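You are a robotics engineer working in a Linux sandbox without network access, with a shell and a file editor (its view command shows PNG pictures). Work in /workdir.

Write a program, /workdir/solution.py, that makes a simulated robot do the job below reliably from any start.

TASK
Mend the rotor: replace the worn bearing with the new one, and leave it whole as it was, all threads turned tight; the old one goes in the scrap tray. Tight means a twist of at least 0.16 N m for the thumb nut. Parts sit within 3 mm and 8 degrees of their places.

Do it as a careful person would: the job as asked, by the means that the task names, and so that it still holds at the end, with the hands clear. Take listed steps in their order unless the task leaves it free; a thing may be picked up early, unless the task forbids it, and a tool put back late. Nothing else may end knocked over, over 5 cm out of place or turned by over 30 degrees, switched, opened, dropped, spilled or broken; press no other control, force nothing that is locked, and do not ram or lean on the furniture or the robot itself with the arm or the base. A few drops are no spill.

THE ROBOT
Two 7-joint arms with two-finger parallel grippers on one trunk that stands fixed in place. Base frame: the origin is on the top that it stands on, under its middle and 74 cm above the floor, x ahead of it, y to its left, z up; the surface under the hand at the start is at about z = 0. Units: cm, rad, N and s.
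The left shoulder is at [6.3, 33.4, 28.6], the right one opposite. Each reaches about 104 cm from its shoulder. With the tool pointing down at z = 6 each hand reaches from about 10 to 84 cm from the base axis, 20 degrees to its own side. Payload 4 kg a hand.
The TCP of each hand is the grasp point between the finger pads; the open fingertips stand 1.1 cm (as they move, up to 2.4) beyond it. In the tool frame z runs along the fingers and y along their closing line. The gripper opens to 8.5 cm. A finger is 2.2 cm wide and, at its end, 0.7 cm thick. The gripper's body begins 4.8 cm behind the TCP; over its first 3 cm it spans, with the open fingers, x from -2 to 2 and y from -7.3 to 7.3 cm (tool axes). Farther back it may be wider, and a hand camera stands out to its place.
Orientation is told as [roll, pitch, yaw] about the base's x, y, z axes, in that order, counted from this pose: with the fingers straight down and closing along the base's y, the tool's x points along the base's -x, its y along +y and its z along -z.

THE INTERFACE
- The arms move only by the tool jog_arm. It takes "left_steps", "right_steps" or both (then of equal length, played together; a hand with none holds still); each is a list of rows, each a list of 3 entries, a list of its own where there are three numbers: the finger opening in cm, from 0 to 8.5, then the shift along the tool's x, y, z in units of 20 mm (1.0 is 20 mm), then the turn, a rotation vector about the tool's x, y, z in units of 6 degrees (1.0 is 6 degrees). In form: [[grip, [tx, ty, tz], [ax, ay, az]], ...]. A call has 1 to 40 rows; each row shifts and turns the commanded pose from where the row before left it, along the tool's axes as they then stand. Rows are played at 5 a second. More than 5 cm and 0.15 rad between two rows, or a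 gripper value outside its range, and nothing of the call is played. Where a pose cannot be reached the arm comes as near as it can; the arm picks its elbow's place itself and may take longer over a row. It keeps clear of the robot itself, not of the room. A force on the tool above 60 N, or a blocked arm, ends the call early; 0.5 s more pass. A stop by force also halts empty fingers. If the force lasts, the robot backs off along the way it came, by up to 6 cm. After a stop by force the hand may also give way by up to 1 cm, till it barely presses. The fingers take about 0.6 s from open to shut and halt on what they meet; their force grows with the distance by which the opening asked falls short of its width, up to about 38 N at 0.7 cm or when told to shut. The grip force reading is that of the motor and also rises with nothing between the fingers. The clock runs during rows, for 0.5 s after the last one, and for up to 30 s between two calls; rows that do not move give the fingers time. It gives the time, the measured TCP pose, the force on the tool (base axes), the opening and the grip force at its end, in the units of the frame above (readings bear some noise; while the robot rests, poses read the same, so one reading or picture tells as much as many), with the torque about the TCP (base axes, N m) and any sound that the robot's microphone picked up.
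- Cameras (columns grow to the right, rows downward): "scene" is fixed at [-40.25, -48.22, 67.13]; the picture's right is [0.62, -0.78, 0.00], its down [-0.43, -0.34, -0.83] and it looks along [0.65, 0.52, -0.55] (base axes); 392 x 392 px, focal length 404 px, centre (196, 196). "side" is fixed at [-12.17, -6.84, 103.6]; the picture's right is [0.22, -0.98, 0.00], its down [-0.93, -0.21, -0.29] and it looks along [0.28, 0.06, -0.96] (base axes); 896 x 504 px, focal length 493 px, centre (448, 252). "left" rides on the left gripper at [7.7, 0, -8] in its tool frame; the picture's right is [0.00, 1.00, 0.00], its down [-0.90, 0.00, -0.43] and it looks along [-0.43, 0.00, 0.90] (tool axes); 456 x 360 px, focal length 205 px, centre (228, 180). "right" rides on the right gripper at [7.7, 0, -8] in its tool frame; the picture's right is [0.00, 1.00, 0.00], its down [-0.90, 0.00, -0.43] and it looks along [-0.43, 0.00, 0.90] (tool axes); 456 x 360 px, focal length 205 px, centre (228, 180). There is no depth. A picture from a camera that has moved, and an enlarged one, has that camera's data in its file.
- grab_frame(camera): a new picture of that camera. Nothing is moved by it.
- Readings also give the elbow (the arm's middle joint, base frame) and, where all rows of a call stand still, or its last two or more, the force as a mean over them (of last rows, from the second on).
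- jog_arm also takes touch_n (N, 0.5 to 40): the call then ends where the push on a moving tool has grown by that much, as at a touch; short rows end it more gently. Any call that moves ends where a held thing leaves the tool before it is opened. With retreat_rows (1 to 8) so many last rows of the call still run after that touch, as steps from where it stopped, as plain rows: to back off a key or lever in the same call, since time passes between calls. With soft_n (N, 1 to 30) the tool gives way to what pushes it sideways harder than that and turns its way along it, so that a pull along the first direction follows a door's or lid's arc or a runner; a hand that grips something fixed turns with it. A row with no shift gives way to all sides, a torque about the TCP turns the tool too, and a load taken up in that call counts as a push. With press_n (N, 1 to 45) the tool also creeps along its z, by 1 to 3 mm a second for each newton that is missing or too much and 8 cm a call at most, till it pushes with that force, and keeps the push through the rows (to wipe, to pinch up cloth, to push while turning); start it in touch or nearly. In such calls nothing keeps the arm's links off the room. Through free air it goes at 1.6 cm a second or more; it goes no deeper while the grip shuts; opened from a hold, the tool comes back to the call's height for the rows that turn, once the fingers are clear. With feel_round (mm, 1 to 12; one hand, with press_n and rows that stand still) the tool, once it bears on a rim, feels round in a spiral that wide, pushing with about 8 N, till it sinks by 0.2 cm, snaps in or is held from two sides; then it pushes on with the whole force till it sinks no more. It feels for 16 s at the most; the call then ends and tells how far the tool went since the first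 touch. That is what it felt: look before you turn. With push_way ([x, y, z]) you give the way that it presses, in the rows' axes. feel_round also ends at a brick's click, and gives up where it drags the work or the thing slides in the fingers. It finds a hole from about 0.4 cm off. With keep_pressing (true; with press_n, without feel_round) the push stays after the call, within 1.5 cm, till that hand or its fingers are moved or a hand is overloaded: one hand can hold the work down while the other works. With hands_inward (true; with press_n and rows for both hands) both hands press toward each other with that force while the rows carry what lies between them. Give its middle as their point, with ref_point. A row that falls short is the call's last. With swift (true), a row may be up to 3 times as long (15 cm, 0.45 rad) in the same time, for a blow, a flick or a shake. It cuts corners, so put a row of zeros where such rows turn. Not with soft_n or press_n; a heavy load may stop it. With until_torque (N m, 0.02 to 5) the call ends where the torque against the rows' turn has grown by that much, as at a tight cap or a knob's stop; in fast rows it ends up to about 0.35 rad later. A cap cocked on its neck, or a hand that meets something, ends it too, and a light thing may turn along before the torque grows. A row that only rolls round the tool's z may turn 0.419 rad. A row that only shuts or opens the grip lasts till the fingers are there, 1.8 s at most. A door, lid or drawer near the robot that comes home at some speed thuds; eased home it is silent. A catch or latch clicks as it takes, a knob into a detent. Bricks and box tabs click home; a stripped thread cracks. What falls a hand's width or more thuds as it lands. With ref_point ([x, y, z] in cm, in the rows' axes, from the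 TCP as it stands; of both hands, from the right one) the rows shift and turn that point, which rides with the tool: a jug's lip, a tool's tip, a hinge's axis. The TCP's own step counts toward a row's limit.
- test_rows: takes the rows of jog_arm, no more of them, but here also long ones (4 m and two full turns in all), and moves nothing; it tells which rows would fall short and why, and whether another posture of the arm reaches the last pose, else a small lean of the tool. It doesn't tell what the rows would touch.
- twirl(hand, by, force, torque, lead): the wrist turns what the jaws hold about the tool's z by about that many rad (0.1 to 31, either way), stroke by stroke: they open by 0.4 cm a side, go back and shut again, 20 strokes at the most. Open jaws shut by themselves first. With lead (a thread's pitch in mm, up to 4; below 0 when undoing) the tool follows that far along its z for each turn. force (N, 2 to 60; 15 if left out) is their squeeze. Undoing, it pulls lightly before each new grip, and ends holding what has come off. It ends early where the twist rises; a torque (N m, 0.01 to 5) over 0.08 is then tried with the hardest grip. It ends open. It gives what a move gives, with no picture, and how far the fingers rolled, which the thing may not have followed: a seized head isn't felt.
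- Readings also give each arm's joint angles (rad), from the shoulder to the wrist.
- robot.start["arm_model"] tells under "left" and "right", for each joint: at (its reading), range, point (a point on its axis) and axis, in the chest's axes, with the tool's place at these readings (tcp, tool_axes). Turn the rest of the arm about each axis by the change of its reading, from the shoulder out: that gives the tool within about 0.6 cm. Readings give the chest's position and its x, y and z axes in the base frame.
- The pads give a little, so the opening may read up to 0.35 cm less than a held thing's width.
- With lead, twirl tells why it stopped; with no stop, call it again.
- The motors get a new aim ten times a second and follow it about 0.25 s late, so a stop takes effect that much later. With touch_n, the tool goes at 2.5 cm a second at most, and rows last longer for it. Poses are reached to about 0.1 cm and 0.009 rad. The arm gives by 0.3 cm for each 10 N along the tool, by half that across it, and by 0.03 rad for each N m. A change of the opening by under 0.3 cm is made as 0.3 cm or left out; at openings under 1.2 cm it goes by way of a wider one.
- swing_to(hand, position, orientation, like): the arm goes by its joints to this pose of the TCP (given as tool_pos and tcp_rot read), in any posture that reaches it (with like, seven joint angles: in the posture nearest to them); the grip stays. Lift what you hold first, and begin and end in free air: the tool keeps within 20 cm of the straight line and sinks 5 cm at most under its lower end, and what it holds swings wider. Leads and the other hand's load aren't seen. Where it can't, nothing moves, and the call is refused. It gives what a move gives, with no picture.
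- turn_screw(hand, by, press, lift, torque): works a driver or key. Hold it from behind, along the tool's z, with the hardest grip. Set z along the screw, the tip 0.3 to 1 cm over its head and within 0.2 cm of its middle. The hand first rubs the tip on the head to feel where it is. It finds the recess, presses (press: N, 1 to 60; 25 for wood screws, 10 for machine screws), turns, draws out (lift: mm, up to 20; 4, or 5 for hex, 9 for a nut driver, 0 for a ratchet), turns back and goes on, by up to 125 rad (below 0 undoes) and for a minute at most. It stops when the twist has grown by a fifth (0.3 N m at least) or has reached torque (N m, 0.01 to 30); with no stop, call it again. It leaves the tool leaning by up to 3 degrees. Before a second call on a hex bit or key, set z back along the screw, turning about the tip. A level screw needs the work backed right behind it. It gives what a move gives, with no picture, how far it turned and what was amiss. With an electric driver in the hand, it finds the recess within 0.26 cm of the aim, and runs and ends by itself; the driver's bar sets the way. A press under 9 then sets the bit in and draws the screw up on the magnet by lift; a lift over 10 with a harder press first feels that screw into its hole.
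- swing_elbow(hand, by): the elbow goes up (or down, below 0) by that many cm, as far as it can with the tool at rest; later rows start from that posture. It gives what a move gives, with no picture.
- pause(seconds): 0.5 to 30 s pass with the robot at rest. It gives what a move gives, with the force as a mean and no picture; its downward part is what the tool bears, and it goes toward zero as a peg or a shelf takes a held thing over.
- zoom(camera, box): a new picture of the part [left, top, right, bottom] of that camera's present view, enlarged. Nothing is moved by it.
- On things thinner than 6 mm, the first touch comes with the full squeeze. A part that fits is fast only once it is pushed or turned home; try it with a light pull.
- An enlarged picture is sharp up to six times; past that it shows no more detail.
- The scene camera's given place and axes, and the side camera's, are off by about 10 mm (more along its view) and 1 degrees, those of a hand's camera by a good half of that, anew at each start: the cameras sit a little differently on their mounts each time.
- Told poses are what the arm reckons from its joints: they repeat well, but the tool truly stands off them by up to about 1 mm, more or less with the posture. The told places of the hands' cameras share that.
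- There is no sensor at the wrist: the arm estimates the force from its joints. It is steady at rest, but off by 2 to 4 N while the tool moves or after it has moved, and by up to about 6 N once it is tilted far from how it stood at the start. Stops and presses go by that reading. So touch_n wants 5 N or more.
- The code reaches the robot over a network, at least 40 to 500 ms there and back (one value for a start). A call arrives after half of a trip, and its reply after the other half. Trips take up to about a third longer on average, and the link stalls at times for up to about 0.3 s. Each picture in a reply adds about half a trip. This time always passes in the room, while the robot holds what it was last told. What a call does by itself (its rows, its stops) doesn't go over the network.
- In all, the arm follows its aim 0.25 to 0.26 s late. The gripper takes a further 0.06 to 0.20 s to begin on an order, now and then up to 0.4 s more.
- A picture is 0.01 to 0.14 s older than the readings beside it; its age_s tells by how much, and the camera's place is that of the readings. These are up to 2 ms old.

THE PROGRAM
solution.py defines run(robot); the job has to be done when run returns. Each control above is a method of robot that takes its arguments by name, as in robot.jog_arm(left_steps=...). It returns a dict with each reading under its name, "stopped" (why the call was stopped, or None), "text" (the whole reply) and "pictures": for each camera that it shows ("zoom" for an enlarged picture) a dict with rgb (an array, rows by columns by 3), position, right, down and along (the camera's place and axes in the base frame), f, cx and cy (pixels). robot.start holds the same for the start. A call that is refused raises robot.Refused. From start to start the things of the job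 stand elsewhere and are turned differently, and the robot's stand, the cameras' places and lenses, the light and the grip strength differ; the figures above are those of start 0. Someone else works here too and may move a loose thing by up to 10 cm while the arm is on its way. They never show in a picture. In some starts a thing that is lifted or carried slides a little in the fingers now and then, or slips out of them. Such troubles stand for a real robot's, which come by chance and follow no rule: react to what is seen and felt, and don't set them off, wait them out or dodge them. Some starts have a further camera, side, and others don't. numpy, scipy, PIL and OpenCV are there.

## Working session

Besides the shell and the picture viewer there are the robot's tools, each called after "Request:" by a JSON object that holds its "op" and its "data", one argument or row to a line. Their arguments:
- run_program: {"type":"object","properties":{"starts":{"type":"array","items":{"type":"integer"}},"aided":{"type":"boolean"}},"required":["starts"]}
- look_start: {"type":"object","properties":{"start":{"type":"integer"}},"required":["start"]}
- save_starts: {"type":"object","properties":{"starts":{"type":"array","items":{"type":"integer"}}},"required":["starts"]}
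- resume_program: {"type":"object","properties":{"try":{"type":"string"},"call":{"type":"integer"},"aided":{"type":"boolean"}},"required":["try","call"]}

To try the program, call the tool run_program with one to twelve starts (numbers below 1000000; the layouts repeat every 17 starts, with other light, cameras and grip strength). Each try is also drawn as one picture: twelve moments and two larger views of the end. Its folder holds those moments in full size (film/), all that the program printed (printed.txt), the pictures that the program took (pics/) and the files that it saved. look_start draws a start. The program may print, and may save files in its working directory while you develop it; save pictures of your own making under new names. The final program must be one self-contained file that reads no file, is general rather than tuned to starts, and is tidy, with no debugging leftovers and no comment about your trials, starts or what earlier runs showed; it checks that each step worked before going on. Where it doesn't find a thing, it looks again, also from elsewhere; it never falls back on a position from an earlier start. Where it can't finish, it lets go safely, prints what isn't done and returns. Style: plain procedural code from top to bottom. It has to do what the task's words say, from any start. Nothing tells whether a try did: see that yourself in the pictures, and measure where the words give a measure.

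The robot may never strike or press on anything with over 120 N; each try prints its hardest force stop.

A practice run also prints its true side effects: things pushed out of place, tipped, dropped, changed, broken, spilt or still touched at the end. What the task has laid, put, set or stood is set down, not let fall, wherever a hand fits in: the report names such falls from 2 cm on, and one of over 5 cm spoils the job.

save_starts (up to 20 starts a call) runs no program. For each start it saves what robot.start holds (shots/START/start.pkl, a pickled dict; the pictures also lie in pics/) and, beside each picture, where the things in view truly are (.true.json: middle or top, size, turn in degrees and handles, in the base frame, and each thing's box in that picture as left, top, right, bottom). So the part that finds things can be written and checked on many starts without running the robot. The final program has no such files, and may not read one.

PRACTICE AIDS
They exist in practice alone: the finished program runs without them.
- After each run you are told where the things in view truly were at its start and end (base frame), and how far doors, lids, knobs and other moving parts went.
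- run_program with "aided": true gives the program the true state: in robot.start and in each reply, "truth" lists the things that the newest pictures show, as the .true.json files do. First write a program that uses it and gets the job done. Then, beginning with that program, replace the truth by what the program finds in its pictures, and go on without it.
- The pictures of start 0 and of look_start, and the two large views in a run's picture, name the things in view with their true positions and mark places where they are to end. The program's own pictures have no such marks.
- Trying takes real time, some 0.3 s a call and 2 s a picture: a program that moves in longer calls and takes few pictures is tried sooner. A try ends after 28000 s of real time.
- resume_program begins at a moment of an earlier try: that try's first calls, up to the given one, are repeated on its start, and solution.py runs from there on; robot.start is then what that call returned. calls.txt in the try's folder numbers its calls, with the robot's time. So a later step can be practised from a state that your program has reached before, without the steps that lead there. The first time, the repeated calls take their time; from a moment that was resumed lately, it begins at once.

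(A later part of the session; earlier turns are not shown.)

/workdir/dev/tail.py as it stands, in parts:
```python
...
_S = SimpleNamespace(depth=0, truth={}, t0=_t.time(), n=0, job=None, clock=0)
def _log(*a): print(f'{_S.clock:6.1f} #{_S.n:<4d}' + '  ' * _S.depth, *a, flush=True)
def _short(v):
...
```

Request:
{"op": "run_program", "data": {
  "starts": [0,3,6,9,12,16],
  "aided": true
}}

```text
start 0: the program ran to its end; ended at 55 s after 43 calls; force stops 0; side effects: none; picture: runs/012_start0/film.png
truly, at the start (base frame, cm): new bearing middle [7.6, -20.1, 0.6], turned -156.0 degrees; wash arm middle [9.8, -5.0, 6.0], turned -90.0 degrees; spacer middle [9.8, -5.0, 8.3], turned -90.0 degrees; slide ring middle [9.8, -5.0, 9.7], turned -90.0 degrees; rinse arm middle [9.8, -5.0, 11.3], turned -65.0 degrees; thumb nut middle [9.8, -5.0, 13.1], turned -90.0 degrees; worn bearing middle [9.8, -5.0, 4.1], turned -90.0 degrees; scrap tray top [24.9, 25.9, 0.4], turned -76.0 degrees; leaflet middle [47.8, 3.0, 13.3], turned -95.0 degrees; lid middle [50.3, -55.0, 10.6], turned -84.0 degrees; soda crystals tub middle [50.3, -55.0, 5.4], turned -84.0 degrees
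truly, at the end (base frame, cm): new bearing middle [7.6, -20.1, 0.6], turned -156.0 degrees; wash arm middle [9.8, -5.0, 6.0], turned -90.0 degrees; spacer middle [9.8, -5.0, 8.3], turned -90.0 degrees; slide ring middle [9.8, -5.0, 9.7], turned -90.0 degrees; rinse arm middle [9.8, -5.0, 11.3], turned -65.0 degrees; thumb nut middle [9.8, -5.0, 13.1], turned -90.0 degrees; worn bearing middle [9.8, -5.0, 4.1], turned -90.0 degrees; scrap tray top [24.9, 25.9, 0.4], turned -76.0 degrees; scrap tray middle [24.9, 25.9, 1.3], turned -76.0 degrees; leaflet middle [47.8, 3.0, 13.3], turned -95.0 degrees
<hold slide ring t0 a0 s0> 
  49.4 #38       approach(<hold spacer t0 a0 s0>, [ 9.77 -5.    9.3 ], <(24,)>, [rotor]) -> 300.00 q=[ 0.03 -0.12 -0.16  2.2  -0.02  1.05  2.36]
  49.4 #38     choose_hold(spacer) -> <hold spacer t0 a0 s0> 
  49.4 #39       approach(<hold worn bearing t-30 a0 s0>, [ 9.77 -5.    4.7 ], <(24,)>, [rotor]) -> 165.00 q=[ 0.03 -0.12 -0.16  2.2  -0.02  1.05  2.36]
  49.4 #40       approach(<hold worn bearing t-30 a0 s0>, [24.89 26.02  1.6 ], <(24,)>, []) -> 210.00 q=[ 0.03 -0.12 -0.16  2.2  -0.02  1.05  2.36]
  49.4 #40     choose_hold(worn bearing) -> <hold worn bearing t-30 a0 s0> 
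  49.4 #41       approach(<hold new bearing t-30 a0 s0>, [ 9.77 -5.    4.7 ], <(24,)>, [rotor]) -> 165.00 q=[ 0.03 -0.12 -0.16  2.2  -0.02  1.05  2.36]
  49.4 #41       approach(<hold new bearing t-30 a0 s0>, [  7.44 -20.16   1.2 ], <(24,)>, [new bearing]) -> None q=[ 0.03 -0.12 -0.16  2.2  -0.02  1.05  2.36]
  49.4 #42       approach(<hold new bearing t-40 a0 s0>, [ 9.77 -5.    4.7 ], <(24,)>, [rotor]) -> 165.00 q=[ 0.03 -0.12 -0.16  2.2  -0.02  1.05  2.36]
  49.4 #42       approach(<hold new bearing t-40 a0 s0>, [  7.44 -20.16   1.2 ], <(24,)>, [new bearing]) -> None q=[ 0.03 -0.12 -0.16  2.2  -0.02  1.05  2.36]
  49.4 #43       approach(<hold new bearing t33 a0 s0>, [ 9.77 -5.    4.7 ], <(24,)>, [rotor]) -> 300.00 q=[ 0.03 -0.12 -0.16  2.2  -0.02  1.05  2.36]
  49.4 #43       approach(<hold new bearing t33 a0 s0>, [  7.44 -20.16   1.2 ], <(24,)>, [new bearing]) -> None q=[ 0.03 -0.12 -0.16  2.2  -0.02  1.05  2.36]
Stopped: the hand can't get at the new bearing.
Not done: find the things and plan; undo the thumb nut; lay the thumb nut aside; lay the rinse arm aside; lay the slide ring aside; lay the spacer aside; lay the wash arm aside; put the worn bearing in the scrap tray; fit the new bearing; fit the wash arm; fit the spacer; fit the slide ring; fit the rinse arm; start the thumb nut; tighten the thumb nut; check the rotor.
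  49.4 #43   END real 177 cpu 3
  49.4 #43   thumb nut TRUE [9.8, -5.0, 13.1] yaw -90.0 tilt 0
  49.4 #43   rinse arm TRUE [9.8, -5.0, 11.3] yaw -65.0 tilt 0
  49.4 #43   slide ring TRUE [9.8, -5.0, 9.7] yaw -90.0 tilt 0
  49.4 #43   spacer TRUE [9.8, -5.0, 8.3] yaw -90.0 tilt 0
  49.4 #43   wash arm TRUE [9.8, -5.0, 6.0] yaw -90.0 tilt 0
  49.4 #43   worn bearing TRUE [9.8, -5.0, 4.1] yaw -90.0 tilt 0
  49.4 #43   new bearing TRUE [7.6, -20.1, 0.6] yaw -156.0 tilt 0
  49.4 #43   scrap tray TRUE [24.9, 25.9, 1.3] yaw -76.0 tilt 0

start 3: the program ran to its end; ended at 69 s after 73 calls; force stops 0; side effects: none; picture: runs/012_start3/film.png
truly, at the start (base frame, cm): new bearing middle [33.1, -32.7, 0.6], turned -63.0 degrees; wash arm middle [10.5, -24.9, 6.0], turned -45.0 degrees; spacer middle [10.5, -24.9, 8.3], turned -45.0 degrees; slide ring middle [10.5, -24.9, 9.7], turned -45.0 degrees; rinse arm middle [10.5, -24.9, 11.3], turned -20.0 degrees; thumb nut middle [10.5, -24.9, 13.1], turned -45.0 degrees; worn bearing middle [10.5, -24.9, 4.1], turned -45.0 degrees; scrap tray top [16.9, -10.1, 0.4], turned 177.0 degrees; leaflet middle [43.7, -6.2, 13.3], turned -51.0 degrees; lid middle [74.5, -31.6, 10.6], turned -39.0 degrees
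truly, at the end (base frame, cm): new bearing middle [33.1, -32.7, 0.6], turned -63.0 degrees; wash arm middle [10.5, -24.9, 6.0], turned -45.0 degrees; spacer middle [10.5, -24.9, 8.3], turned -45.0 degrees; slide ring middle [10.5, -24.9, 9.7], turned -45.0 degrees; rinse arm middle [10.5, -24.9, 11.3], turned -20.0 degrees; thumb nut middle [10.5, -24.9, 13.1], turned -45.0 degrees; worn bearing middle [10.5, -24.9, 4.1], turned -45.0 degrees; scrap tray top [16.9, -10.1, 0.4], turned 177.0 degrees; leaflet middle [44.3, -5.4, 13.3], turned -49.0 degrees; soda crystals tub middle [74.5, -31.6, 5.4], turned -39.0 degrees; scrap tray middle [16.9, -10.1, 1.3], turned 177.0 degrees
      !! jog_arm ['hardest press of base, trunk or arm so far: 42 N', 'stops so far: 2']
  63.9 #67         lower(2.40) -> 0.01 p=[ 45.09 -22.65   2.41] F=[-0.6  1.4  0.3] M=[-0.08 -0.23  0.05] w=0.0 g=25.1 
  66.0 #68            !! jog_arm ['hardest press of base, trunk or arm so far: 42 N', 'stops so far: 2']
  66.0 #68       feel_table([ 45.   -22.52   2.6 ]) -> True 
  66.0 #69       approach(<hold wash arm t-30 a3.8 s0>, [ 38.54 -24.94   2.6 ], [315.], [wash arm]) -> 315.00 q=[ 0.85  1.08 -0.52  0.49  0.46  1.62  1.01]
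  66.0 #69     choose_spot(wash arm) -> None <place [ 38.54 -24.94   2.6 ] 315.0>
  66.0 #70       approach(<hold rinse arm t-30 a0 s202>, [16.54 15.06  2.  ], [45.], [rinse arm]) -> 45.00 q=[ 0.85  1.08 -0.52  0.49  0.46  1.62  1.01]
  66.0 #70     choose_spot(rinse arm) -> None <place [16.54 15.06  2.  ] -157.0>
  66.0 #71       approach(<hold thumb nut t-40 a0 s0>, [ 22.54 -20.94   1.7 ], <(24,)>, [thumb nut]) -> 300.00 q=[ 0.85  1.08 -0.52  0.49  0.46  1.62  1.01]
  66.0 #71     choose_spot(thumb nut) -> None <place [ 22.54 -20.94   1.7 ] 180.0>
  66.0 #72       approach(<hold slide ring t-40 a0 s0>, [18.54  1.06  0.8 ], <(24,)>, [slide ring]) -> 45.00 q=[ 0.85  1.08 -0.52  0.49  0.46  1.62  1.01]
  66.0 #72     choose_spot(slide ring) -> None <place [18.54  1.06  0.8 ] 45.0>
  66.0 #73       approach(<hold spacer t-40 a0 s0>, [ 28.54 -24.94   2.  ], <(24,)>, [spacer]) -> 315.00 q=[ 0.85  1.08 -0.52  0.49  0.46  1.62  1.01]
  66.0 #73     choose_spot(spacer) -> None <place [ 28.54 -24.94   2.  ] 315.0>
  66.0 #73     end plan -> None 
Stopped: dev stop.
Not done: undo the thumb nut; lay the thumb nut aside; lay the rinse arm aside; lay the slide ring aside; lay the spacer aside; lay the wash arm aside; put the worn bearing in the scrap tray; fit the new bearing; fit the wash arm; fit the spacer; fit the slide ring; fit the rinse arm; start the thumb nut; tighten the thumb nut; check the rotor.
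  66.0 #73   END real 240 cpu 7
  66.0 #73   thumb nut TRUE [10.5, -24.9, 13.1] yaw -45.0 tilt 0
  66.0 #73   rinse arm TRUE [10.5, -24.9, 11.3] yaw -20.0 tilt 0
  66.0 #73   slide ring TRUE [10.5, -24.9, 9.7] yaw -45.0 tilt 0
  66.0 #73   spacer TRUE [10.5, -24.9, 8.3] yaw -45.0 tilt 0
  66.0 #73   wash arm TRUE [10.5, -24.9, 6.0] yaw -45.0 tilt 0
  66.0 #73   worn bearing TRUE [10.5, -24.9, 4.1] yaw -45.0 tilt 0
  66.0 #73   new bearing TRUE [33.1, -32.7, 0.6] yaw -63.0 tilt 0
  66.0 #73   scrap tray TRUE [16.9, -10.1, 1.3] yaw 177.0 tilt 0

start 6: the program ran to its end; ended at 95 s after 67 calls; force stops 0; side effects: none; picture: runs/012_start6/film.png
truly, at the start (base frame, cm): new bearing middle [-0.2, 9.5, 0.6], turned -90.0 degrees; wash arm middle [15.2, 10.0, 6.0], turned 90.0 degrees; slide ring middle [15.2, 10.0, 9.7], turned 90.0 degrees; rinse arm middle [15.2, 10.0, 11.3], turned 115.0 degrees; thumb nut middle [15.2, 10.0, 13.1], turned 90.0 degrees; scrap tray top [4.2, -15.8, 0.4], turned 101.0 degrees
truly, at the end (base frame, cm): new bearing middle [-0.2, 9.5, 0.6], turned -90.0 degrees; wash arm middle [15.2, 10.0, 6.0], turned 90.0 degrees; spacer middle [15.2, 10.0, 8.3], turned 90.0 degrees; slide ring middle [15.2, 10.0, 9.7], turned 90.0 degrees; rinse arm middle [15.2, 10.0, 11.3], turned 115.0 degrees; thumb nut middle [15.2, 10.0, 13.1], turned 90.0 degrees; scrap tray top [4.2, -15.8, 0.4], turned 101.0 degrees; leaflet middle [-22.6, -2.6, 13.3], turned 78.0 degrees; soda crystals tub middle [-25.3, 60.0, 5.4], turned 96.0 degrees
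-7.98  2.  ], [30.], [rinse arm]) -> 30.00 q=[ 0.42  0.17 -0.36  2.09  0.08  0.89  2.05]
  79.0 #58     choose_spot(rinse arm) -> None <place [25.17 -7.98  2.  ] -150.0>
  79.0 #59       approach(<hold thumb nut t0 a0 s0>, [ 1.17 18.02  1.7 ], <(24,)>, [thumb nut]) -> 165.00 q=[ 0.42  0.17 -0.36  2.09  0.08  0.89  2.05]
  79.0 #59     choose_spot(thumb nut) -> None <place [ 1.17 18.02  1.7 ] 135.0>
  79.0 #60       approach(<hold slide ring t0 a0 s0>, [-4.83 24.02  0.8 ], <(24,)>, [slide ring]) -> 165.00 q=[ 0.42  0.17 -0.36  2.09  0.08  0.89  2.05]
  79.0 #60         approach(<hold slide ring t0 a0 s0>, [-11.21  25.28   0.8 ], <(24,)>, [thumb nut,rinse arm,slide ring], 2.00) -> None q=[ 0.42  0.17 -0.36  2.09  0.08  0.89  2.05]
  86.4 #62         approach(<hold slide ring t-30 a0 s0>, [-11.21  25.28   0.8 ], <(24,)>, [thumb nut,rinse arm,slide ring], 2.00) -> 150.00 q=[ 1.32  0.92 -0.51  1.64 -0.13  0.36  1.14]
  90.7 #64         lower(2.65) -> -0.01 p=[-10.56  24.97   2.64] F=[ 0.1  0.3 -2.2] M=[-0.13  0.16  0.  ] w=0.0 g=26.6 
  93.0 #65       feel_table([-11.21  25.28   0.8 ]) -> True 
  93.0 #66       approach(<hold slide ring t0 a0 s0>, [-4.83 24.02  0.8 ], <(24,)>, [slide ring]) -> 165.00 q=[ 1.31  0.67 -0.54  1.53 -0.13  0.69  1.02]
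  93.0 #66     choose_spot(slide ring) -> None <place [-4.83 24.02  0.8 ] 180.0>
  93.0 #67       approach(<hold spacer t0 a0 s0>, [27.17  2.02  2.  ], <(24,)>, [spacer]) -> 75.00 q=[ 1.31  0.67 -0.54  1.53 -0.13  0.69  1.02]
  93.0 #67     choose_spot(spacer) -> None <place [27.17  2.02  2.  ] 90.0>
  93.0 #67     end plan -> None 
Stopped: dev stop.
Not done: undo the thumb nut; lay the thumb nut aside; lay the rinse arm aside; lay the slide ring aside; lay the spacer aside; lay the wash arm aside; put the worn bearing in the scrap tray; fit the new bearing; fit the wash arm; fit the spacer; fit the slide ring; fit the rinse arm; start the thumb nut; tighten the thumb nut; check the rotor.
  93.0 #67   END real 295 cpu 7
  93.0 #67   thumb nut TRUE [15.2, 10.0, 13.1] yaw 90.0 tilt 0
  93.0 #67   rinse arm TRUE [15.2, 10.0, 11.3] yaw 115.0 tilt 0
  93.0 #67   slide ring TRUE [15.2, 10.0, 9.7] yaw 90.0 tilt 0
  93.0 #67   spacer TRUE [15.2, 10.0, 8.3] yaw 90.0 tilt 0
  93.0 #67   wash arm TRUE [15.2, 10.0, 6.0] yaw 90.0 tilt 0
  93.0 #67   worn bearing TRUE [15.2, 10.0, 4.1] yaw 90.0 tilt 0
  93.0 #67   new bearing TRUE [-0.2, 9.5, 0.6] yaw -90.0 tilt 0
  93.0 #67   scrap tray TRUE [4.2, -15.8, 0.4] yaw 101.0 tilt None

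start 9: the program ran to its end; ended at 87 s after 73 calls; force stops 0; side effects: none; picture: runs/012_start9/film.png
truly, at the start (base frame, cm): new bearing middle [11.2, -11.4, 0.6], turned -117.0 degrees; wash arm middle [15.2, 0.0, 6.0], turned 90.0 degrees; slide ring middle [15.2, 0.0, 9.7], turned 90.0 degrees; rinse arm middle [15.2, 0.0, 11.3], turned 115.0 degrees; thumb nut middle [15.2, 0.0, 13.1], turned 90.0 degrees; scrap tray top [0.4, -15.9, 0.4], turned 83.0 degrees
truly, at the end (base frame, cm): new bearing middle [11.2, -11.4, 0.6], turned -117.0 degrees; wash arm middle [15.2, 0.0, 6.0], turned 90.0 degrees; spacer middle [15.2, 0.0, 8.3], turned 90.0 degrees; slide ring middle [15.2, 0.0, 9.7], turned 90.0 degrees; rinse arm middle [15.2, 0.0, 11.3], turned 115.0 degrees; thumb nut middle [15.2, 0.0, 13.1], turned 90.0 degrees; worn bearing middle [15.2, 0.0, 4.1], turned 90.0 degrees; scrap tray top [0.4, -15.9, 0.4], turned 83.0 degrees; scrap tray middle [0.4, -15.9, 1.3], turned 83.0 degrees
ach(<hold slide ring t0 a0 s0>, [ 33.27 -13.23   0.8 ], <(24,)>, [thumb nut,rinse arm,slide ring], 2.00) -> 195.00 q=[ 0.74  0.9  -0.53  1.5   0.54  0.89  1.43]
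  73.4 #63         lower(2.40) -> 0.01 p=[ 33.22 -13.25   2.41] F=[ 0.6 -0.1  2.8] M=[-0.12  0.36 -0.07] w=0.0 g=28.0 
  75.6 #64       feel_table([ 33.27 -13.23   1.7 ]) -> True 
  75.6 #65       approach(<hold thumb nut t0 a0 s0>, [ 27.21 -11.95   1.7 ], <(24,)>, [thumb nut]) -> 210.00 q=[ 0.7   0.72 -0.64  1.33  0.43  1.23  1.53]
  75.6 #65     choose_spot(thumb nut) -> None <place [ 27.21 -11.95   1.7 ] 225.0>
  75.6 #66       approach(<hold slide ring t0 a0 s0>, [ 21.21 -27.95   0.8 ], <(24,)>, [slide ring]) -> 240.00 q=[ 0.7   0.72 -0.64  1.33  0.43  1.23  1.53]
  80.0 #68         approach(<hold slide ring t0 a0 s0>, [ 24.99 -33.24   0.8 ], <(24,)>, [thumb nut,rinse arm,slide ring], 2.00) -> 195.00 q=[ 1.16  1.23 -0.51  0.67  0.5   1.32  1.41]
  83.9 #70         lower(2.40) -> -0.00 p=[ 25.06 -33.33   2.4 ] F=[-0.4 -0.6  1.9] M=[-0.15 -0.05 -0.06] w=0.0 g=27.8 
  86.0 #71       feel_table([ 24.99 -33.24   0.8 ]) -> True 
  86.0 #72       approach(<hold slide ring t0 a0 s0>, [ 21.21 -27.95   0.8 ], <(24,)>, [slide ring]) -> 240.00 q=[ 1.22  1.15 -0.5   0.34  0.47  1.7   1.5 ]
  86.0 #72     choose_spot(slide ring) -> None <place [ 21.21 -27.95   0.8 ] 270.0>
  86.0 #73       approach(<hold spacer t0 a0 s0>, [  9.21 -17.95   2.  ], <(24,)>, [spacer]) -> 195.00 q=[ 1.22  1.15 -0.5   0.34  0.47  1.7   1.5 ]
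  86.0 #73     choose_spot(spacer) -> None <place [  9.21 -17.95   2.  ] 0.0>
  86.0 #73     end plan -> None 
Stopped: dev stop.
Not done: undo the thumb nut; lay the thumb nut aside; lay the rinse arm aside; lay the slide ring aside; lay the spacer aside; lay the wash arm aside; put the worn bearing in the scrap tray; fit the new bearing; fit the wash arm; fit the spacer; fit the slide ring; fit the rinse arm; start the thumb nut; tighten the thumb nut; check the rotor.
  86.0 #73   END real 279 cpu 7
  86.0 #73   thumb nut TRUE [15.2, 0.0, 13.1] yaw 90.0 tilt 0
  86.0 #73   rinse arm TRUE [15.2, 0.0, 11.3] yaw 115.0 tilt 0
  86.0 #73   slide ring TRUE [15.2, 0.0, 9.7] yaw 90.0 tilt 0
  86.0 #73   spacer TRUE [15.2, 0.0, 8.3] yaw 90.0 tilt 0
  86.0 #73   wash arm TRUE [15.2, 0.0, 6.0] yaw 90.0 tilt 0
  86.0 #73   worn bearing TRUE [15.2, 0.0, 4.1] yaw 90.0 tilt 0
  86.0 #73   new bearing TRUE [11.2, -11.4, 0.6] yaw -117.0 tilt 0
  86.0 #73   scrap tray TRUE [0.4, -15.9, 1.3] yaw 83.0 tilt 0

start 12: the program ran to its end; ended at 58 s after 32 calls; force stops 0; side effects: none; picture: runs/012_start12/film.png
truly, at the start (base frame, cm): new bearing middle [3.5, -8.3, 0.6], turned 48.0 degrees; wash arm middle [3.4, 17.8, 6.0], turned -135.0 degrees; spacer middle [3.4, 17.8, 8.3], turned -135.0 degrees; slide ring middle [3.4, 17.8, 9.7], turned -146.0 degrees; rinse arm middle [3.4, 17.8, 11.3], turned -133.0 degrees; thumb nut middle [3.4, 17.8, 13.1], turned -135.0 degrees; worn bearing middle [3.4, 17.8, 4.1], turned -135.0 degrees; scrap tray top [31.6, 32.6, 0.4], turned -149.0 degrees; leaflet middle [36.5, 1.2, 13.3], turned -147.0 degrees; scrap tray middle [31.6, 32.6, 1.3], turned -149.0 degrees
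truly, at the end (base frame, cm): new bearing middle [3.5, -8.3, 0.6], turned 48.0 degrees; wash arm middle [3.4, 17.8, 6.0], turned -135.0 degrees; spacer middle [3.4, 17.8, 8.3], turned -135.0 degrees; slide ring middle [3.4, 17.8, 9.7], turned -146.0 degrees; rinse arm middle [3.4, 17.8, 11.3], turned -133.0 degrees; thumb nut middle [3.4, 17.8, 13.1], turned -135.0 degrees; worn bearing middle [3.4, 17.8, 4.1], turned -135.0 degrees; scrap tray top [31.6, 32.6, 0.4], turned -149.0 degrees; scrap tray middle [31.6, 32.6, 1.3], turned -149.0 degrees; leaflet middle [36.5, 1.2, 13.3], turned -147.0 degrees
tor]) -> None q=[ 0.56 -0.01  0.64  2.1   0.01  1.05  2.3 ]
  57.1 #32       approach(<hold wash arm t0 a4.8 s180>, [ 3.35 17.9   7.3 ], [226.], [rotor]) -> None q=[ 0.56 -0.01  0.64  2.1   0.01  1.05  2.3 ]
  57.1 #32       approach(<hold wash arm t0 a-3.8 s0>, [ 3.35 17.9   7.3 ], [46.], [rotor]) -> None q=[ 0.56 -0.01  0.64  2.1   0.01  1.05  2.3 ]
  57.1 #32       approach(<hold wash arm t-40 a3.8 s0>, [ 3.35 17.9   7.3 ], [46.], [rotor]) -> None q=[ 0.56 -0.01  0.64  2.1   0.01  1.05  2.3 ]
  57.1 #32       approach(<hold wash arm t-30 a3.8 s0>, [ 3.35 17.9   7.3 ], [46.], [rotor]) -> None q=[ 0.56 -0.01  0.64  2.1   0.01  1.05  2.3 ]
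  57.1 #32       approach(<hold wash arm t-40 a3.8 s180>, [ 3.35 17.9   7.3 ], [226.], [rotor]) -> None q=[ 0.56 -0.01  0.64  2.1   0.01  1.05  2.3 ]
  57.1 #32       approach(<hold wash arm t-30 a3.8 s180>, [ 3.35 17.9   7.3 ], [226.], [rotor]) -> None q=[ 0.56 -0.01  0.64  2.1   0.01  1.05  2.3 ]
  57.1 #32       approach(<hold wash arm t-40 a5.0 s0>, [ 3.35 17.9   7.3 ], [46.], [rotor]) -> None q=[ 0.56 -0.01  0.64  2.1   0.01  1.05  2.3 ]
  57.1 #32       approach(<hold wash arm t-30 a5.0 s180>, [ 3.35 17.9   7.3 ], [226.], [rotor]) -> None q=[ 0.56 -0.01  0.64  2.1   0.01  1.05  2.3 ]
  57.1 #32       approach(<hold wash arm t-40 a5.0 s180>, [ 3.35 17.9   7.3 ], [226.], [rotor]) -> None q=[ 0.56 -0.01  0.64  2.1   0.01  1.05  2.3 ]
  57.1 #32       approach(<hold wash arm t-30 a5.0 s0>, [ 3.35 17.9   7.3 ], [46.], [rotor]) -> None q=[ 0.56 -0.01  0.64  2.1   0.01  1.05  2.3 ]
Stopped: the hand can't get at the wash arm.
Not done: find the things and plan; undo the thumb nut; lay the thumb nut aside; lay the rinse arm aside; lay the slide ring aside; lay the spacer aside; lay the wash arm aside; put the worn bearing in the scrap tray; fit the new bearing; fit the wash arm; fit the spacer; fit the slide ring; fit the rinse arm; start the thumb nut; tighten the thumb nut; check the rotor.
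  57.1 #32   END real 182 cpu 3
  57.1 #32   thumb nut TRUE [3.4, 17.8, 13.1] yaw -135.0 tilt 0
  57.1 #32   rinse arm TRUE [3.4, 17.8, 11.3] yaw -133.0 tilt 0
  57.1 #32   slide ring TRUE [3.4, 17.8, 9.7] yaw -146.0 tilt 0
  57.1 #32   spacer TRUE [3.4, 17.8, 8.3] yaw -135.0 tilt 0
  57.1 #32   wash arm TRUE [3.4, 17.8, 6.0] yaw -135.0 tilt 0
  57.1 #32   worn bearing TRUE [3.4, 17.8, 4.1] yaw -135.0 tilt 0
  57.1 #32   new bearing TRUE [3.5, -8.3, 0.6] yaw 48.0 tilt 0
  57.1 #32   scrap tray TRUE [31.6, 32.6, 1.3] yaw -149.0 tilt 0

start 16: the program ran to its end; ended at 42 s after 43 calls; force stops 0; side effects: none; picture: runs/012_start16/film.png
truly, at the start (base frame, cm): new bearing middle [14.8, 6.6, 0.6], turned -117.0 degrees; wash arm middle [10.2, -5.0, 6.0], turned 90.0 degrees; slide ring middle [10.2, -5.0, 9.7], turned 90.0 degrees; rinse arm middle [10.2, -5.0, 11.3], turned 115.0 degrees; thumb nut middle [10.2, -5.0, 13.1], turned 90.0 degrees; scrap tray top [3.1, -19.3, 0.4], turned 85.0 degrees
truly, at the end (base frame, cm): new bearing middle [14.8, 6.6, 0.6], turned -117.0 degrees; wash arm middle [10.2, -5.0, 6.0], turned 90.0 degrees; spacer middle [10.2, -5.0, 8.3], turned 90.0 degrees; slide ring middle [10.2, -5.0, 9.7], turned 90.0 degrees; rinse arm middle [10.2, -5.0, 11.3], turned 115.0 degrees; thumb nut middle [10.2, -5.0, 13.1], turned 90.0 degrees; worn bearing middle [10.2, -5.0, 4.1], turned 90.0 degrees; scrap tray top [3.1, -19.3, 0.4], turned 85.0 degrees; scrap tray middle [3.1, -19.3, 1.3], turned 85.0 degrees; leaflet middle [-18.5, 7.3, 13.3], turned 99.0 degrees
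5  0.29  1.28  0.93]
  39.4 #36     choose_hold(spacer) -> <hold spacer t0 a0 s0> 
  39.4 #37       approach(<hold worn bearing t-30 a0 s0>, [10.22 -5.03  4.7 ], <(24,)>, [rotor]) -> 165.00 q=[ 1.28  0.59 -0.52  1.35  0.29  1.28  0.93]
  39.4 #38            test: (row 9: the arm would meet the other arm; short by 1.7 cm and 0.07 rad; another posture of the arm reaches the
  39.4 #39            test: (row 9: the arm would meet the other arm; short by 1.7 cm and 0.105 rad; another posture of the arm reaches th
  39.4 #39       approach(<hold worn bearing t-30 a0 s0>, [  2.92 -19.25   1.6 ], <(24,)>, []) -> None q=[ 1.28  0.59 -0.52  1.35  0.29  1.28  0.93]
  39.4 #40       approach(<hold worn bearing t33 a0 s0>, [10.22 -5.03  4.7 ], <(24,)>, [rotor]) -> 285.00 q=[ 1.28  0.59 -0.52  1.35  0.29  1.28  0.93]
  39.4 #41            test: (row 3: the arm would meet the other arm; short by 1.9 cm and 0.087 rad; another posture of the arm reaches th
  39.4 #42            test: (row 3: the arm would meet the other arm; short by 1.2 cm and 0.052 rad; another posture of the arm reaches th
  39.4 #42       approach(<hold worn bearing t33 a0 s0>, [  2.92 -19.25   1.6 ], <(24,)>, []) -> None q=[ 1.28  0.59 -0.52  1.35  0.29  1.28  0.93]
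  39.4 #43       approach(<hold worn bearing t-40 a0 s0>, [10.22 -5.03  4.7 ], <(24,)>, [rotor]) -> 165.00 q=[ 1.28  0.59 -0.52  1.35  0.29  1.28  0.93]
  39.4 #43       approach(<hold worn bearing t-40 a0 s0>, [  2.92 -19.25   1.6 ], <(24,)>, []) -> None q=[ 1.28  0.59 -0.52  1.35  0.29  1.28  0.93]
Stopped: the hand can't get at the worn bearing.
Not done: find the things and plan; undo the thumb nut; lay the thumb nut aside; lay the rinse arm aside; lay the slide ring aside; lay the spacer aside; lay the wash arm aside; put the worn bearing in the scrap tray; fit the new bearing; fit the wash arm; fit the spacer; fit the slide ring; fit the rinse arm; start the thumb nut; tighten the thumb nut; check the rotor.
  39.4 #43   END real 143 cpu 3
  39.4 #43   thumb nut TRUE [10.2, -5.0, 13.1] yaw 90.0 tilt 0
  39.4 #43   rinse arm TRUE [10.2, -5.0, 11.3] yaw 115.0 tilt 0
  39.4 #43   slide ring TRUE [10.2, -5.0, 9.7] yaw 90.0 tilt 0
  39.4 #43   spacer TRUE [10.2, -5.0, 8.3] yaw 90.0 tilt 0
  39.4 #43   wash arm TRUE [10.2, -5.0, 6.0] yaw 90.0 tilt 0
  39.4 #43   worn bearing TRUE [10.2, -5.0, 4.1] yaw 90.0 tilt 0
  39.4 #43   new bearing TRUE [14.8, 6.6, 0.6] yaw -117.0 tilt 0
  39.4 #43   scrap tray TRUE [3.1, -19.3, 1.3] yaw 85.0 tilt 0
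```

```bash
cd /workdir; sed -i "s|^def _log(\*a): print(f'{_S.clock:6.1f} #{_S.n:<4d}' + '  ' \* _S.depth, \*a, flush=True)|_F = open('log.txt', 'w')\ndef _log(*a): print(f'{_S.clock:6.1f} #{_S.n:<4d}' + '  ' * _S.depth, *a, flush=True, file=_F)|" dev/tail.py; sed -n 6,9p dev/tail.py; cut -c1-260 runs/012_start0/printed.txt | head -60
```

```text
_S = SimpleNamespace(depth=0, truth={}, t0=_t.time(), n=0, job=None, clock=0)
_F = open('log.txt', 'w')
def _log(*a): print(f'{_S.clock:6.1f} #{_S.n:<4d}' + '  ' * _S.depth, *a, flush=True, file=_F)
def _short(v):
   0.0 #0    choose_hand([<view scene>,<view right>,<view left>]) -> left 
   0.0 #0    stand_aside(right)
   5.5 #1    survey()
  10.3 #6      find_face(<view left>, thumb nut, [10.38 -5.36 13.9 ], 1.50) -> [10.35 -5.41 13.9 ] TRUE [9.8, -5.0, 13.1] yaw -90.0 tilt 0
  15.8 #10     find_face(<view left>, thumb nut, [10.35 -5.41 13.9 ], 1.50) -> [10.16 -4.44 13.9 ] TRUE [9.8, -5.0, 13.1] yaw -90.0 tilt 0
  22.1 #14     find_face(<view left>, thumb nut, [ 9.77 -5.02 13.9 ], 1.50) -> [ 9.79 -4.9  13.9 ] TRUE [9.8, -5.0, 13.1] yaw -90.0 tilt 0
  26.2 #16     approach(<hold thumb nut t0 a0 s0>, [ 9.77 -4.98 16.4 ], [34.55 19.55 49.55  4.55 64.55], [rotor], 0) -> 19.55 q=[ 1.47  0.34 -0.    1.93  0.    0.88 -1.81]
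  26.2 #17     find_face(<view left>, thumb nut, [ 9.77 -4.98 13.9 ], 1.00) -> [ 9.45 -5.15 13.9 ] TRUE [9.8, -5.0, 13.1] yaw -90.0 tilt 0
  31.8 #20     approach(<hold thumb nut t0 a0 s0>, [ 9.77 -4.98 16.4 ], [ -85.45 -100.45  -70.45 -115.45  -55.45], [rotor], 0) -> -55.45 q=[ 1.26  0.36 -0.28  1.91  0.13  0.89 -0.64]
  31.8 #21     find_face(<view left>, thumb nut, [ 9.77 -4.98 13.9 ], 1.00) -> [ 9.75 -5.01 13.9 ] TRUE [9.8, -5.0, 13.1] yaw -90.0 tilt 0
  38.7 #24     approach(<hold thumb nut t0 a0 s0>, [ 9.77 -4.98 16.4 ], [-205.45 -220.45 -190.45 -235.45 -175.45], [rotor], 0) -> -175.45 q=[ 0.92  0.44 -0.74  1.9   0.37  0.93  1.22]
  38.7 #25     find_face(<view left>, thumb nut, [ 9.77 -4.98 13.9 ], 1.00) -> [ 9.79 -5.08 13.9 ] TRUE [9.8, -5.0, 13.1] yaw -90.0 tilt 0
  38.7 #25     arm_yaw([<view left>,<view left>,<view left>], rinse arm, [ 9.77 -5.   12.1 ]) -> -65.00 TRUE [9.8, -5.0, 11.3] yaw -65.0 tilt 0
  38.7 #25     arm_yaw([<view left>,<view left>,<view left>], wash arm, [ 9.77 -5.    7.3 ]) -> -90.00 TRUE [9.8, -5.0, 6.0] yaw -90.0 tilt 0
  38.7 #25     end survey -> None S=[ 9.77 -5.    0.  ] TRUE [9.8, -5.0, 13.1] yaw -90.0 tilt 0 fault=[ 0.2  -0.74  0.71 -0.04  0.35  0.14] rinse -65.0 TRUE [9.8, -5.0, 11.3] yaw -65.0 tilt 0 wash -90.0 TRUE [9.8, -5.0, 6.0] yaw -90.0 tilt 0
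  38.7 #25   plan()
  38.7 #25     locate(new bearing, [[  7.6  -20.22   1.2 ],[  7.07 -20.28   1.2 ],[ 48.42 -55.23   1.2 ]])
  40.8 #27          test: (row 2: the arm would meet the other arm; short by 1.1 cm and 0.0 rad; no clear posture reaches the last pose 
  40.8 #28          test: (row 2: the arm would meet the other arm; short by 1.1 cm and 0.0 rad; no clear posture reaches the last pose 
  44.2 #31       find_face(<view left>, new bearing, [  7.6  -20.22   1.2 ], 13) -> [  7.44 -20.16   1.2 ] TRUE [7.6, -20.1, 0.6] yaw -156.0 tilt 0
  44.2 #31     locate(scrap tray, [[25.31 26.3   2.6 ],[25.01 26.74  2.6 ],[25.01 26.98  2.6 ]])
  49.4 #34       tray_outline(<view left>, [25.31 26.3   2.6 ]) -> <place [24.89 26.02  2.6 ] 103.7> TRUE [24.9, 25.9, 1.3] yaw -76.0 tilt 0
  49.4 #34     update_map() -> None 
  49.4 #35       approach(<hold wash arm t0 a-3.8 s0>, [ 9.77 -5.    7.3 ], [-90.], [rotor]) -> -90.00 q=[ 0.03 -0.12 -0.16  2.2  -0.02  1.05  2.36]
  49.4 #35     choose_hold(wash arm) -> <hold wash arm t0 a-3.8 s0> 
  49.4 #36       approach(<hold rinse arm t0 a0 s0>, [ 9.77 -5.   12.1 ], [-65.], [rotor]) -> -65.00 q=[ 0.03 -0.12 -0.16  2.2  -0.02  1.05  2.36]
  49.4 #36     choose_hold(rinse arm) -> <hold rinse arm t0 a0 s0> 
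  49.4 #37       approach(<hold slide ring t0 a0 s0>, [ 9.77 -5.   10.1 ], <(24,)>, [rotor]) -> 300.00 q=[ 0.03 -0.12 -0.16  2.2  -0.02  1.05  2.36]
  49.4 #37     choose_hold(slide ring) -> <hold slide ring t0 a0 s0> 
  49.4 #38       approach(<hold spacer t0 a0 s0>, [ 9.77 -5.    9.3 ], <(24,)>, [rotor]) -> 300.00 q=[ 0.03 -0.12 -0.16  2.2  -0.02  1.05  2.36]
  49.4 #38     choose_hold(spacer) -> <hold spacer t0 a0 s0> 
  49.4 #39       approach(<hold worn bearing t-30 a0 s0>, [ 9.77 -5.    4.7 ], <(24,)>, [rotor]) -> 165.00 q=[ 0.03 -0.12 -0.16  2.2  -0.02  1.05  2.36]
  49.4 #40       approach(<hold worn bearing t-30 a0 s0>, [24.89 26.02  1.6 ], <(24,)>, []) -> 210.00 q=[ 0.03 -0.12 -0.16  2.2  -0.02  1.05  2.36]
  49.4 #40     choose_hold(worn bearing) -> <hold worn bearing t-30 a0 s0> 
  49.4 #41       approach(<hold new bearing t-30 a0 s0>, [ 9.77 -5.    4.7 ], <(24,)>, [rotor]) -> 165.00 q=[ 0.03 -0.12 -0.16  2.2  -0.02  1.05  2.36]
  49.4 #41       approach(<hold new bearing t-30 a0 s0>, [  7.44 -20.16   1.2 ], <(24,)>, [new bearing]) -> None q=[ 0.03 -0.12 -0.16  2.2  -0.02  1.05  2.36]
  49.4 #42       approach(<hold new bearing t-40 a0 s0>, [ 9.77 -5.    4.7 ], <(24,)>, [rotor]) -> 165.00 q=[ 0.03 -0.12 -0.16  2.2  -0.02  1.05  2.36]
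  49.4 #42       approach(<hold new bearing t-40 a0 s0>, [  7.44 -20.16   1.2 ], <(24,)>, [new bearing]) -> None q=[ 0.03 -0.12 -0.16  2.2  -0.02  1.05  2.36]
  49.4 #43       approach(<hold new bearing t33 a0 s0>, [ 9.77 -5.    4.7 ], <(24,)>, [rotor]) -> 300.00 q=[ 0.03 -0.12 -0.16  2.2  -0.02  1.05  2.36]
  49.4 #43       approach(<hold new bearing t33 a0 s0>, [  7.44 -20.16   1.2 ], <(24,)>, [new bearing]) -> None q=[ 0.03 -0.12 -0.16  2.2  -0.02  1.05  2.36]
Stopped: the hand can't get at the new bearing.
Not done: find the things and plan; undo the thumb nut; lay the thumb nut aside; lay the rinse arm aside; lay the slide ring aside; lay the spacer aside; lay the wash arm aside; put the worn bearing in the scrap tray; fit the new bearing; fit the wash arm; fit
  49.4 #43   END real 177 cpu 3
  49.4 #43   thumb nut TRUE [9.8, -5.0, 13.1] yaw -90.0 tilt 0
  49.4 #43   rinse arm TRUE [9.8, -5.0, 11.3] yaw -65.0 tilt 0
  49.4 #43   slide ring TRUE [9.8, -5.0, 9.7] yaw -90.0 tilt 0
  49.4 #43   spacer TRUE [9.8, -5.0, 8.3] yaw -90.0 tilt 0
  49.4 #43   wash arm TRUE [9.8, -5.0, 6.0] yaw -90.0 tilt 0
  49.4 #43   worn bearing TRUE [9.8, -5.0, 4.1] yaw -90.0 tilt 0
  49.4 #43   new bearing TRUE [7.6, -20.1, 0.6] yaw -156.0 tilt 0
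  49.4 #43   scrap tray TRUE [24.9, 25.9, 1.3] yaw -76.0 tilt 0
```

```bash
cd /workdir; cut -c1-230 runs/012_start3/printed.txt | head -90
```

```text
   0.0 #0    choose_hand([<view scene>,<view right>,<view left>]) -> left 
   0.0 #0    stand_aside(right)
   8.5 #2    survey()
  13.5 #7      find_face(<view left>, thumb nut, [ 10.55 -25.32  13.9 ], 1.50) -> [ 10.62 -25.35  13.9 ] TRUE [10.5, -24.9, 13.1] yaw -45.0 tilt 0
  18.0 #11     find_face(<view left>, thumb nut, [ 10.62 -25.35  13.9 ], 1.50) -> [ 11.24 -24.55  13.9 ] TRUE [10.5, -24.9, 13.1] yaw -45.0 tilt 0
  22.5 #15     find_face(<view left>, thumb nut, [ 10.63 -24.7   13.9 ], 1.50) -> [ 10.68 -24.73  13.9 ] TRUE [10.5, -24.9, 13.1] yaw -45.0 tilt 0
  22.5 #15     approach(<hold thumb nut t0 a0 s0>, [ 10.66 -24.72  16.4 ], [32.74 17.74 47.74  2.74 62.74], [rotor], 0) -> None q=[ 1.63  0.53  0.44  1.   -0.22  1.66 -1.58]
  22.5 #15     approach(<hold thumb nut t-30 a0 s0>, [ 10.66 -24.72  16.4 ], [32.74 17.74 47.74  2.74 62.74], [rotor], 0) -> None q=[ 1.63  0.53  0.44  1.   -0.22  1.66 -1.58]
  22.5 #15     approach(<hold thumb nut t-40 a0 s0>, [ 10.66 -24.72  16.4 ], [32.74 17.74 47.74  2.74 62.74], [rotor], 0) -> None q=[ 1.63  0.53  0.44  1.   -0.22  1.66 -1.58]
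  25.4 #17     approach(<hold thumb nut t30 a0 s0>, [ 10.66 -24.72  16.4 ], [32.74 17.74 47.74  2.74 62.74], [rotor], 0) -> 47.74 q=[ 1.45  0.6   0.33  1.64 -0.89  0.89 -1.45]
  25.4 #18     find_face(<view left>, thumb nut, [ 10.66 -24.72  13.9 ], 1.00) -> None TRUE [10.5, -24.9, 13.1] yaw -45.0 tilt 0
  26.7 #19     approach(<hold thumb nut t0 a0 s0>, [ 10.66 -24.72  16.4 ], [ -87.26 -102.26  -72.26 -117.26  -57.26], [rotor], 0) -> None q=[ 1.46  0.58  0.34  1.62 -0.86  0.92 -1.5 ]
  31.5 #21     approach(<hold thumb nut t-30 a0 s0>, [ 10.66 -24.72  16.4 ], [ -87.26 -102.26  -72.26 -117.26  -57.26], [rotor], 0) -> -72.26 q=[ 1.71  0.48  0.18  1.85  0.22  0.32 -0.5 ]
  31.5 #22     find_face(<view left>, thumb nut, [ 10.66 -24.72  13.9 ], 1.00) -> [ 10.49 -25.43  13.9 ] TRUE [10.5, -24.9, 13.1] yaw -45.0 tilt 0
  32.8 #23     approach(<hold thumb nut t0 a0 s0>, [ 10.54 -24.94  16.4 ], [-207.26 -222.26 -192.26 -237.26 -177.26], [rotor], 0) -> None q=[ 1.7   0.45  0.17  1.83  0.22  0.38 -0.48]
  36.0 #25          !! jog_arm ['the left upper arm leant on something, up to 43 N', 'hardest press of base, trunk or arm so far: 42 N', 'stops so far: 1', 'stopped in row 10 (left hand): the arm was blocked (upper arm on somethin
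  36.0 #25     approach(<hold thumb nut t-30 a0 s0>, [ 10.54 -24.94  16.4 ], [-207.26 -222.26 -192.26 -237.26 -177.26], [rotor], 0) -> None q=[ 0.37  0.69 -0.96  1.71  0.1   0.78  1.17]
  37.2 #27          !! jog_arm ['the left upper arm leant on something, up to 43 N', 'hardest press of base, trunk or arm so far: 42 N', 'stops so far: 2', 'stopped in row 2 (left hand): the arm was blocked (upper arm on something
  37.2 #28          test: (row 3: the arm would meet the robot's body; short by 0.3 cm and 0.0 rad; no clear posture reaches the last po
  37.2 #29          test: (row 3: the arm would meet the robot's body; short by 0.5 cm and 0.017 rad; no clear posture reaches the last 
  37.2 #29     approach(<hold thumb nut t-40 a0 s0>, [ 10.54 -24.94  16.4 ], [-207.26 -222.26 -192.26 -237.26 -177.26], [rotor], 0) -> None q=[ 0.37  0.69 -0.98  1.71  0.1   0.79  1.19]
  41.9 #31          !! jog_arm ['the left upper arm leant on something, up to 20 N', 'hardest press of base, trunk or arm so far: 42 N', 'stops so far: 2']
  41.9 #31     approach(<hold thumb nut t30 a0 s0>, [ 10.54 -24.94  16.4 ], [-207.26 -222.26 -192.26 -237.26 -177.26], [rotor], 0) -> -237.26 q=[ 1.12  0.7  -0.86  1.75  1.26  0.91  1.54]
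  41.9 #32     find_face(<view left>, thumb nut, [ 10.54 -24.94  13.9 ], 1.00) -> None TRUE [10.5, -24.9, 13.1] yaw -45.0 tilt 0
  41.9 #32     arm_yaw([<view left>,<view left>,<view left>], rinse arm, [ 10.54 -24.94  12.1 ]) -> -19.50 TRUE [10.5, -24.9, 11.3] yaw -20.0 tilt 0
  41.9 #32     arm_yaw([<view left>,<view left>,<view left>], wash arm, [ 10.54 -24.94   7.3 ]) -> -45.00 TRUE [10.5, -24.9, 6.0] yaw -45.0 tilt 0
  41.9 #32     end survey -> None S=[ 10.54 -24.94   0.  ] TRUE [10.5, -24.9, 13.1] yaw -45.0 tilt 0 fault=[ 0.15  0.16 -1.16  0.26  1.41  0.35] rinse -19.5 TRUE [10.5, -24.9, 11.3] yaw -20.0 tilt 0 wash -45.0 TRUE [10.5, -24.9, 6
  41.9 #32   plan()
  41.9 #32     locate(new bearing, [[ 33.02 -32.54   1.2 ],[ 33.45 -32.61   1.2 ],[ 33.37 -32.79   1.2 ]])
  43.3 #33          !! jog_arm ['hardest press of base, trunk or arm so far: 42 N', 'stops so far: 2']
  48.0 #35          !! jog_arm ['hardest press of base, trunk or arm so far: 42 N', 'stops so far: 2']
  48.0 #36       find_face(<view left>, new bearing, [ 33.02 -32.54   1.2 ], 13) -> [ 33.16 -32.76   1.2 ] TRUE [33.1, -32.7, 0.6] yaw -63.0 tilt 0
  48.0 #36     locate(scrap tray, [[ 15.69 -10.62   2.6 ],[16.45 -9.76  2.6 ],[ 16.98 -10.34   2.6 ]])
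  51.0 #38          !! jog_arm ['hardest press of base, trunk or arm so far: 42 N', 'stops so far: 2']
  51.0 #39       tray_outline(<view left>, [ 15.69 -10.62   2.6 ]) -> <place [ 16.91 -10.11   2.6 ] 176.8> TRUE [16.9, -10.1, 1.3] yaw 177.0 tilt 0
  51.0 #39     update_map() -> None 
  51.0 #40       approach(<hold wash arm t-30 a3.8 s0>, [ 10.54 -24.94   7.3 ], [-45.], [rotor]) -> -45.00 q=[ 0.84  0.42 -0.67  1.65  0.28  1.17  0.46]
  51.0 #40     choose_hold(wash arm) -> <hold wash arm t-30 a3.8 s0> 
  51.0 #41       approach(<hold rinse arm t-30 a0 s202>, [ 10.54 -24.94  12.1 ], [182.5], [rotor]) -> 182.50 q=[ 0.84  0.42 -0.67  1.65  0.28  1.17  0.46]
  51.0 #41     choose_hold(rinse arm) -> <hold rinse arm t-30 a0 s202> 
  51.0 #42       approach(<hold slide ring t-40 a0 s0>, [ 10.54 -24.94  10.1 ], <(24,)>, [rotor]) -> 240.00 q=[ 0.84  0.42 -0.67  1.65  0.28  1.17  0.46]
  51.0 #42     choose_hold(slide ring) -> <hold slide ring t-40 a0 s0> 
  51.0 #43       approach(<hold spacer t-40 a0 s0>, [ 10.54 -24.94   9.3 ], <(24,)>, [rotor]) -> 240.00 q=[ 0.84  0.42 -0.67  1.65  0.28  1.17  0.46]
  51.0 #43     choose_hold(spacer) -> <hold spacer t-40 a0 s0> 
  51.0 #44       approach(<hold worn bearing t-30 a0 s0>, [ 10.54 -24.94   4.7 ], <(24,)>, [rotor]) -> 285.00 q=[ 0.84  0.42 -0.67  1.65  0.28  1.17  0.46]
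  51.0 #45       approach(<hold worn bearing t-30 a0 s0>, [ 16.91 -10.11   1.6 ], <(24,)>, []) -> 285.00 q=[ 0.84  0.42 -0.67  1.65  0.28  1.17  0.46]
  51.0 #45     choose_hold(worn bearing) -> <hold worn bearing t-30 a0 s0> 
  51.0 #46       approach(<hold new bearing t-40 a0 s0>, [ 10.54 -24.94   4.7 ], <(24,)>, [rotor]) -> 240.00 q=[ 0.84  0.42 -0.67  1.65  0.28  1.17  0.46]
  51.0 #47       approach(<hold new bearing t-40 a0 s0>, [ 33.16 -32.76   1.2 ], <(24,)>, [new bearing]) -> 285.00 q=[ 0.84  0.42 -0.67  1.65  0.28  1.17  0.46]
  51.0 #47     choose_hold(new bearing) -> <hold new bearing t-40 a0 s0> 
  51.0 #48       approach(<hold thumb nut t-30 a0 s0>, [ 10.54 -24.94  13.9 ], [-175.51 -155.51], [rotor]) -> -175.51 q=[ 0.84  0.42 -0.67  1.65  0.28  1.17  0.46]
  51.0 #50          test: (row 13: the arm would meet the robot's body; short by 0.0 cm and 0.07 rad; no clear posture reaches the last 
  51.0 #52       approach(<hold thumb nut t-40 a0 s0>, [ 10.54 -24.94  13.9 ], [-155.51 -135.51 -115.51  -95.51  -75.51], [rotor]) -> -115.51 q=[ 0.84  0.42 -0.67  1.65  0.28  1.17  0.46]
  51.0 #54          test: (row 15: the arm would meet the robot's body; short by 0.1 cm and 0.052 rad; no clear posture reaches the last
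  51.0 #56          test: (row 15: the arm would meet the robot's body; short by 0.1 cm and 0.07 rad; no clear posture reaches the last 
  51.0 #58       approach(<hold thumb nut t30 a0 s0>, [ 10.54 -24.94  13.9 ], [14.49 34.49 54.49], [rotor]) -> 54.49 q=[ 0.84  0.42 -0.67  1.65  0.28  1.17  0.46]
  51.0 #60          test: (row 19: the arm would meet the robot's body; short by 0.1 cm and 0.087 rad; no clear posture reaches the last
  51.0 #62     choose_strokes() -> None <hold thumb nut t-40 a0 s0> [-175.51  -55.51]
  51.0 #63       approach(<hold wash arm t-30 a3.8 s0>, [ 38.54 -24.94   2.6 ], [315.], [wash arm]) -> 315.00 q=[ 0.84  0.42 -0.67  1.65  0.28  1.17  0.46]
  60.1 #65              !! jog_arm ['hardest press of base, trunk or arm so far: 42 N', 'stops so far: 2']
  60.1 #65         approach(<hold slide ring t0 a0 s0>, [ 45.   -22.52   0.8 ], <(24,)>, [thumb nut,rinse arm,slide ring], 2.00) -> 240.00 q=[ 0.8   1.2  -0.52  0.76  0.5   1.27  0.93]
  61.6 #66              !! jog_arm ['hardest press of base, trunk or arm so far: 42 N', 'stops so far: 2']
  63.9 #67              !! jog_arm ['hardest press of base, trunk or arm so far: 42 N', 'stops so far: 2']
  63.9 #67         lower(2.40) -> 0.01 p=[ 45.09 -22.65   2.41] F=[-0.6  1.4  0.3] M=[-0.08 -0.23  0.05] w=0.0 g=25.1 
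  66.0 #68            !! jog_arm ['hardest press of base, trunk or arm so far: 42 N', 'stops so far: 2']
  66.0 #68       feel_table([ 45.   -22.52   2.6 ]) -> True 
  66.0 #69       approach(<hold wash arm t-30 a3.8 s0>, [ 38.54 -24.94   2.6 ], [315.], [wash arm]) -> 315.00 q=[ 0.85  1.08 -0.52  0.49  0.46  1.62  1.01]
  66.0 #69     choose_spot(wash arm) -> None <place [ 38.54 -24.94   2.6 ] 315.0>
  66.0 #70       approach(<hold rinse arm t-30 a0 s202>, [16.54 15.06  2.  ], [45.], [rinse arm]) -> 45.00 q=[ 0.85  1.08 -0.52  0.49  0.46  1.62  1.01]
  66.0 #70     choose_spot(rinse arm) -> None <place [16.54 15.06  2.  ] -157.0>
  66.0 #71       approach(<hold thumb nut t-40 a0 s0>, [ 22.54 -20.94   1.7 ], <(24,)>, [thumb nut]) -> 300.00 q=[ 0.85  1.08 -0.52  0.49  0.46  1.62  1.01]
  66.0 #71     choose_spot(thumb nut) -> None <place [ 22.54 -20.94   1.7 ] 180.0>
  66.0 #72       approach(<hold slide ring t-40 a0 s0>, [18.54  1.06  0.8 ], <(24,)>, [slide ring]) -> 45.00 q=[ 0.85  1.08 -0.52  0.49  0.46  1.62  1.01]
  66.0 #72     choose_spot(slide ring) -> None <place [18.54  1.06  0.8 ] 45.0>
  66.0 #73       approach(<hold spacer t-40 a0 s0>, [ 28.54 -24.94   2.  ], <(24,)>, [spacer]) -> 315.00 q=[ 0.85  1.08 -0.52  0.49  0.46  1.62  1.01]
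  66.0 #73     choose_spot(spacer) -> None <place [ 28.54 -24.94   2.  ] 315.0>
  66.0 #73     end plan -> None 
Stopped: dev stop.
Not done: undo the thumb nut; lay the thumb nut aside; lay the rinse arm aside; lay the slide ring aside; lay the spacer aside; lay the wash arm aside; put the worn bearing in the scrap tray; fit the new bearing; fit the wash arm;
  66.0 #73   END real 240 cpu 7
  66.0 #73   thumb nut TRUE [10.5, -24.9, 13.1] yaw -45.0 tilt 0
  66.0 #73   rinse arm TRUE [10.5, -24.9, 11.3] yaw -20.0 tilt 0
  66.0 #73   slide ring TRUE [10.5, -24.9, 9.7] yaw -45.0 tilt 0
  66.0 #73   spacer TRUE [10.5, -24.9, 8.3] yaw -45.0 tilt 0
  66.0 #73   wash arm TRUE [10.5, -24.9, 6.0] yaw -45.0 tilt 0
  66.0 #73   worn bearing TRUE [10.5, -24.9, 4.1] yaw -45.0 tilt 0
  66.0 #73   new bearing TRUE [33.1, -32.7, 0.6] yaw -63.0 tilt 0
  66.0 #73   scrap tray TRUE [16.9, -10.1, 1.3] yaw 177.0 tilt 0
```

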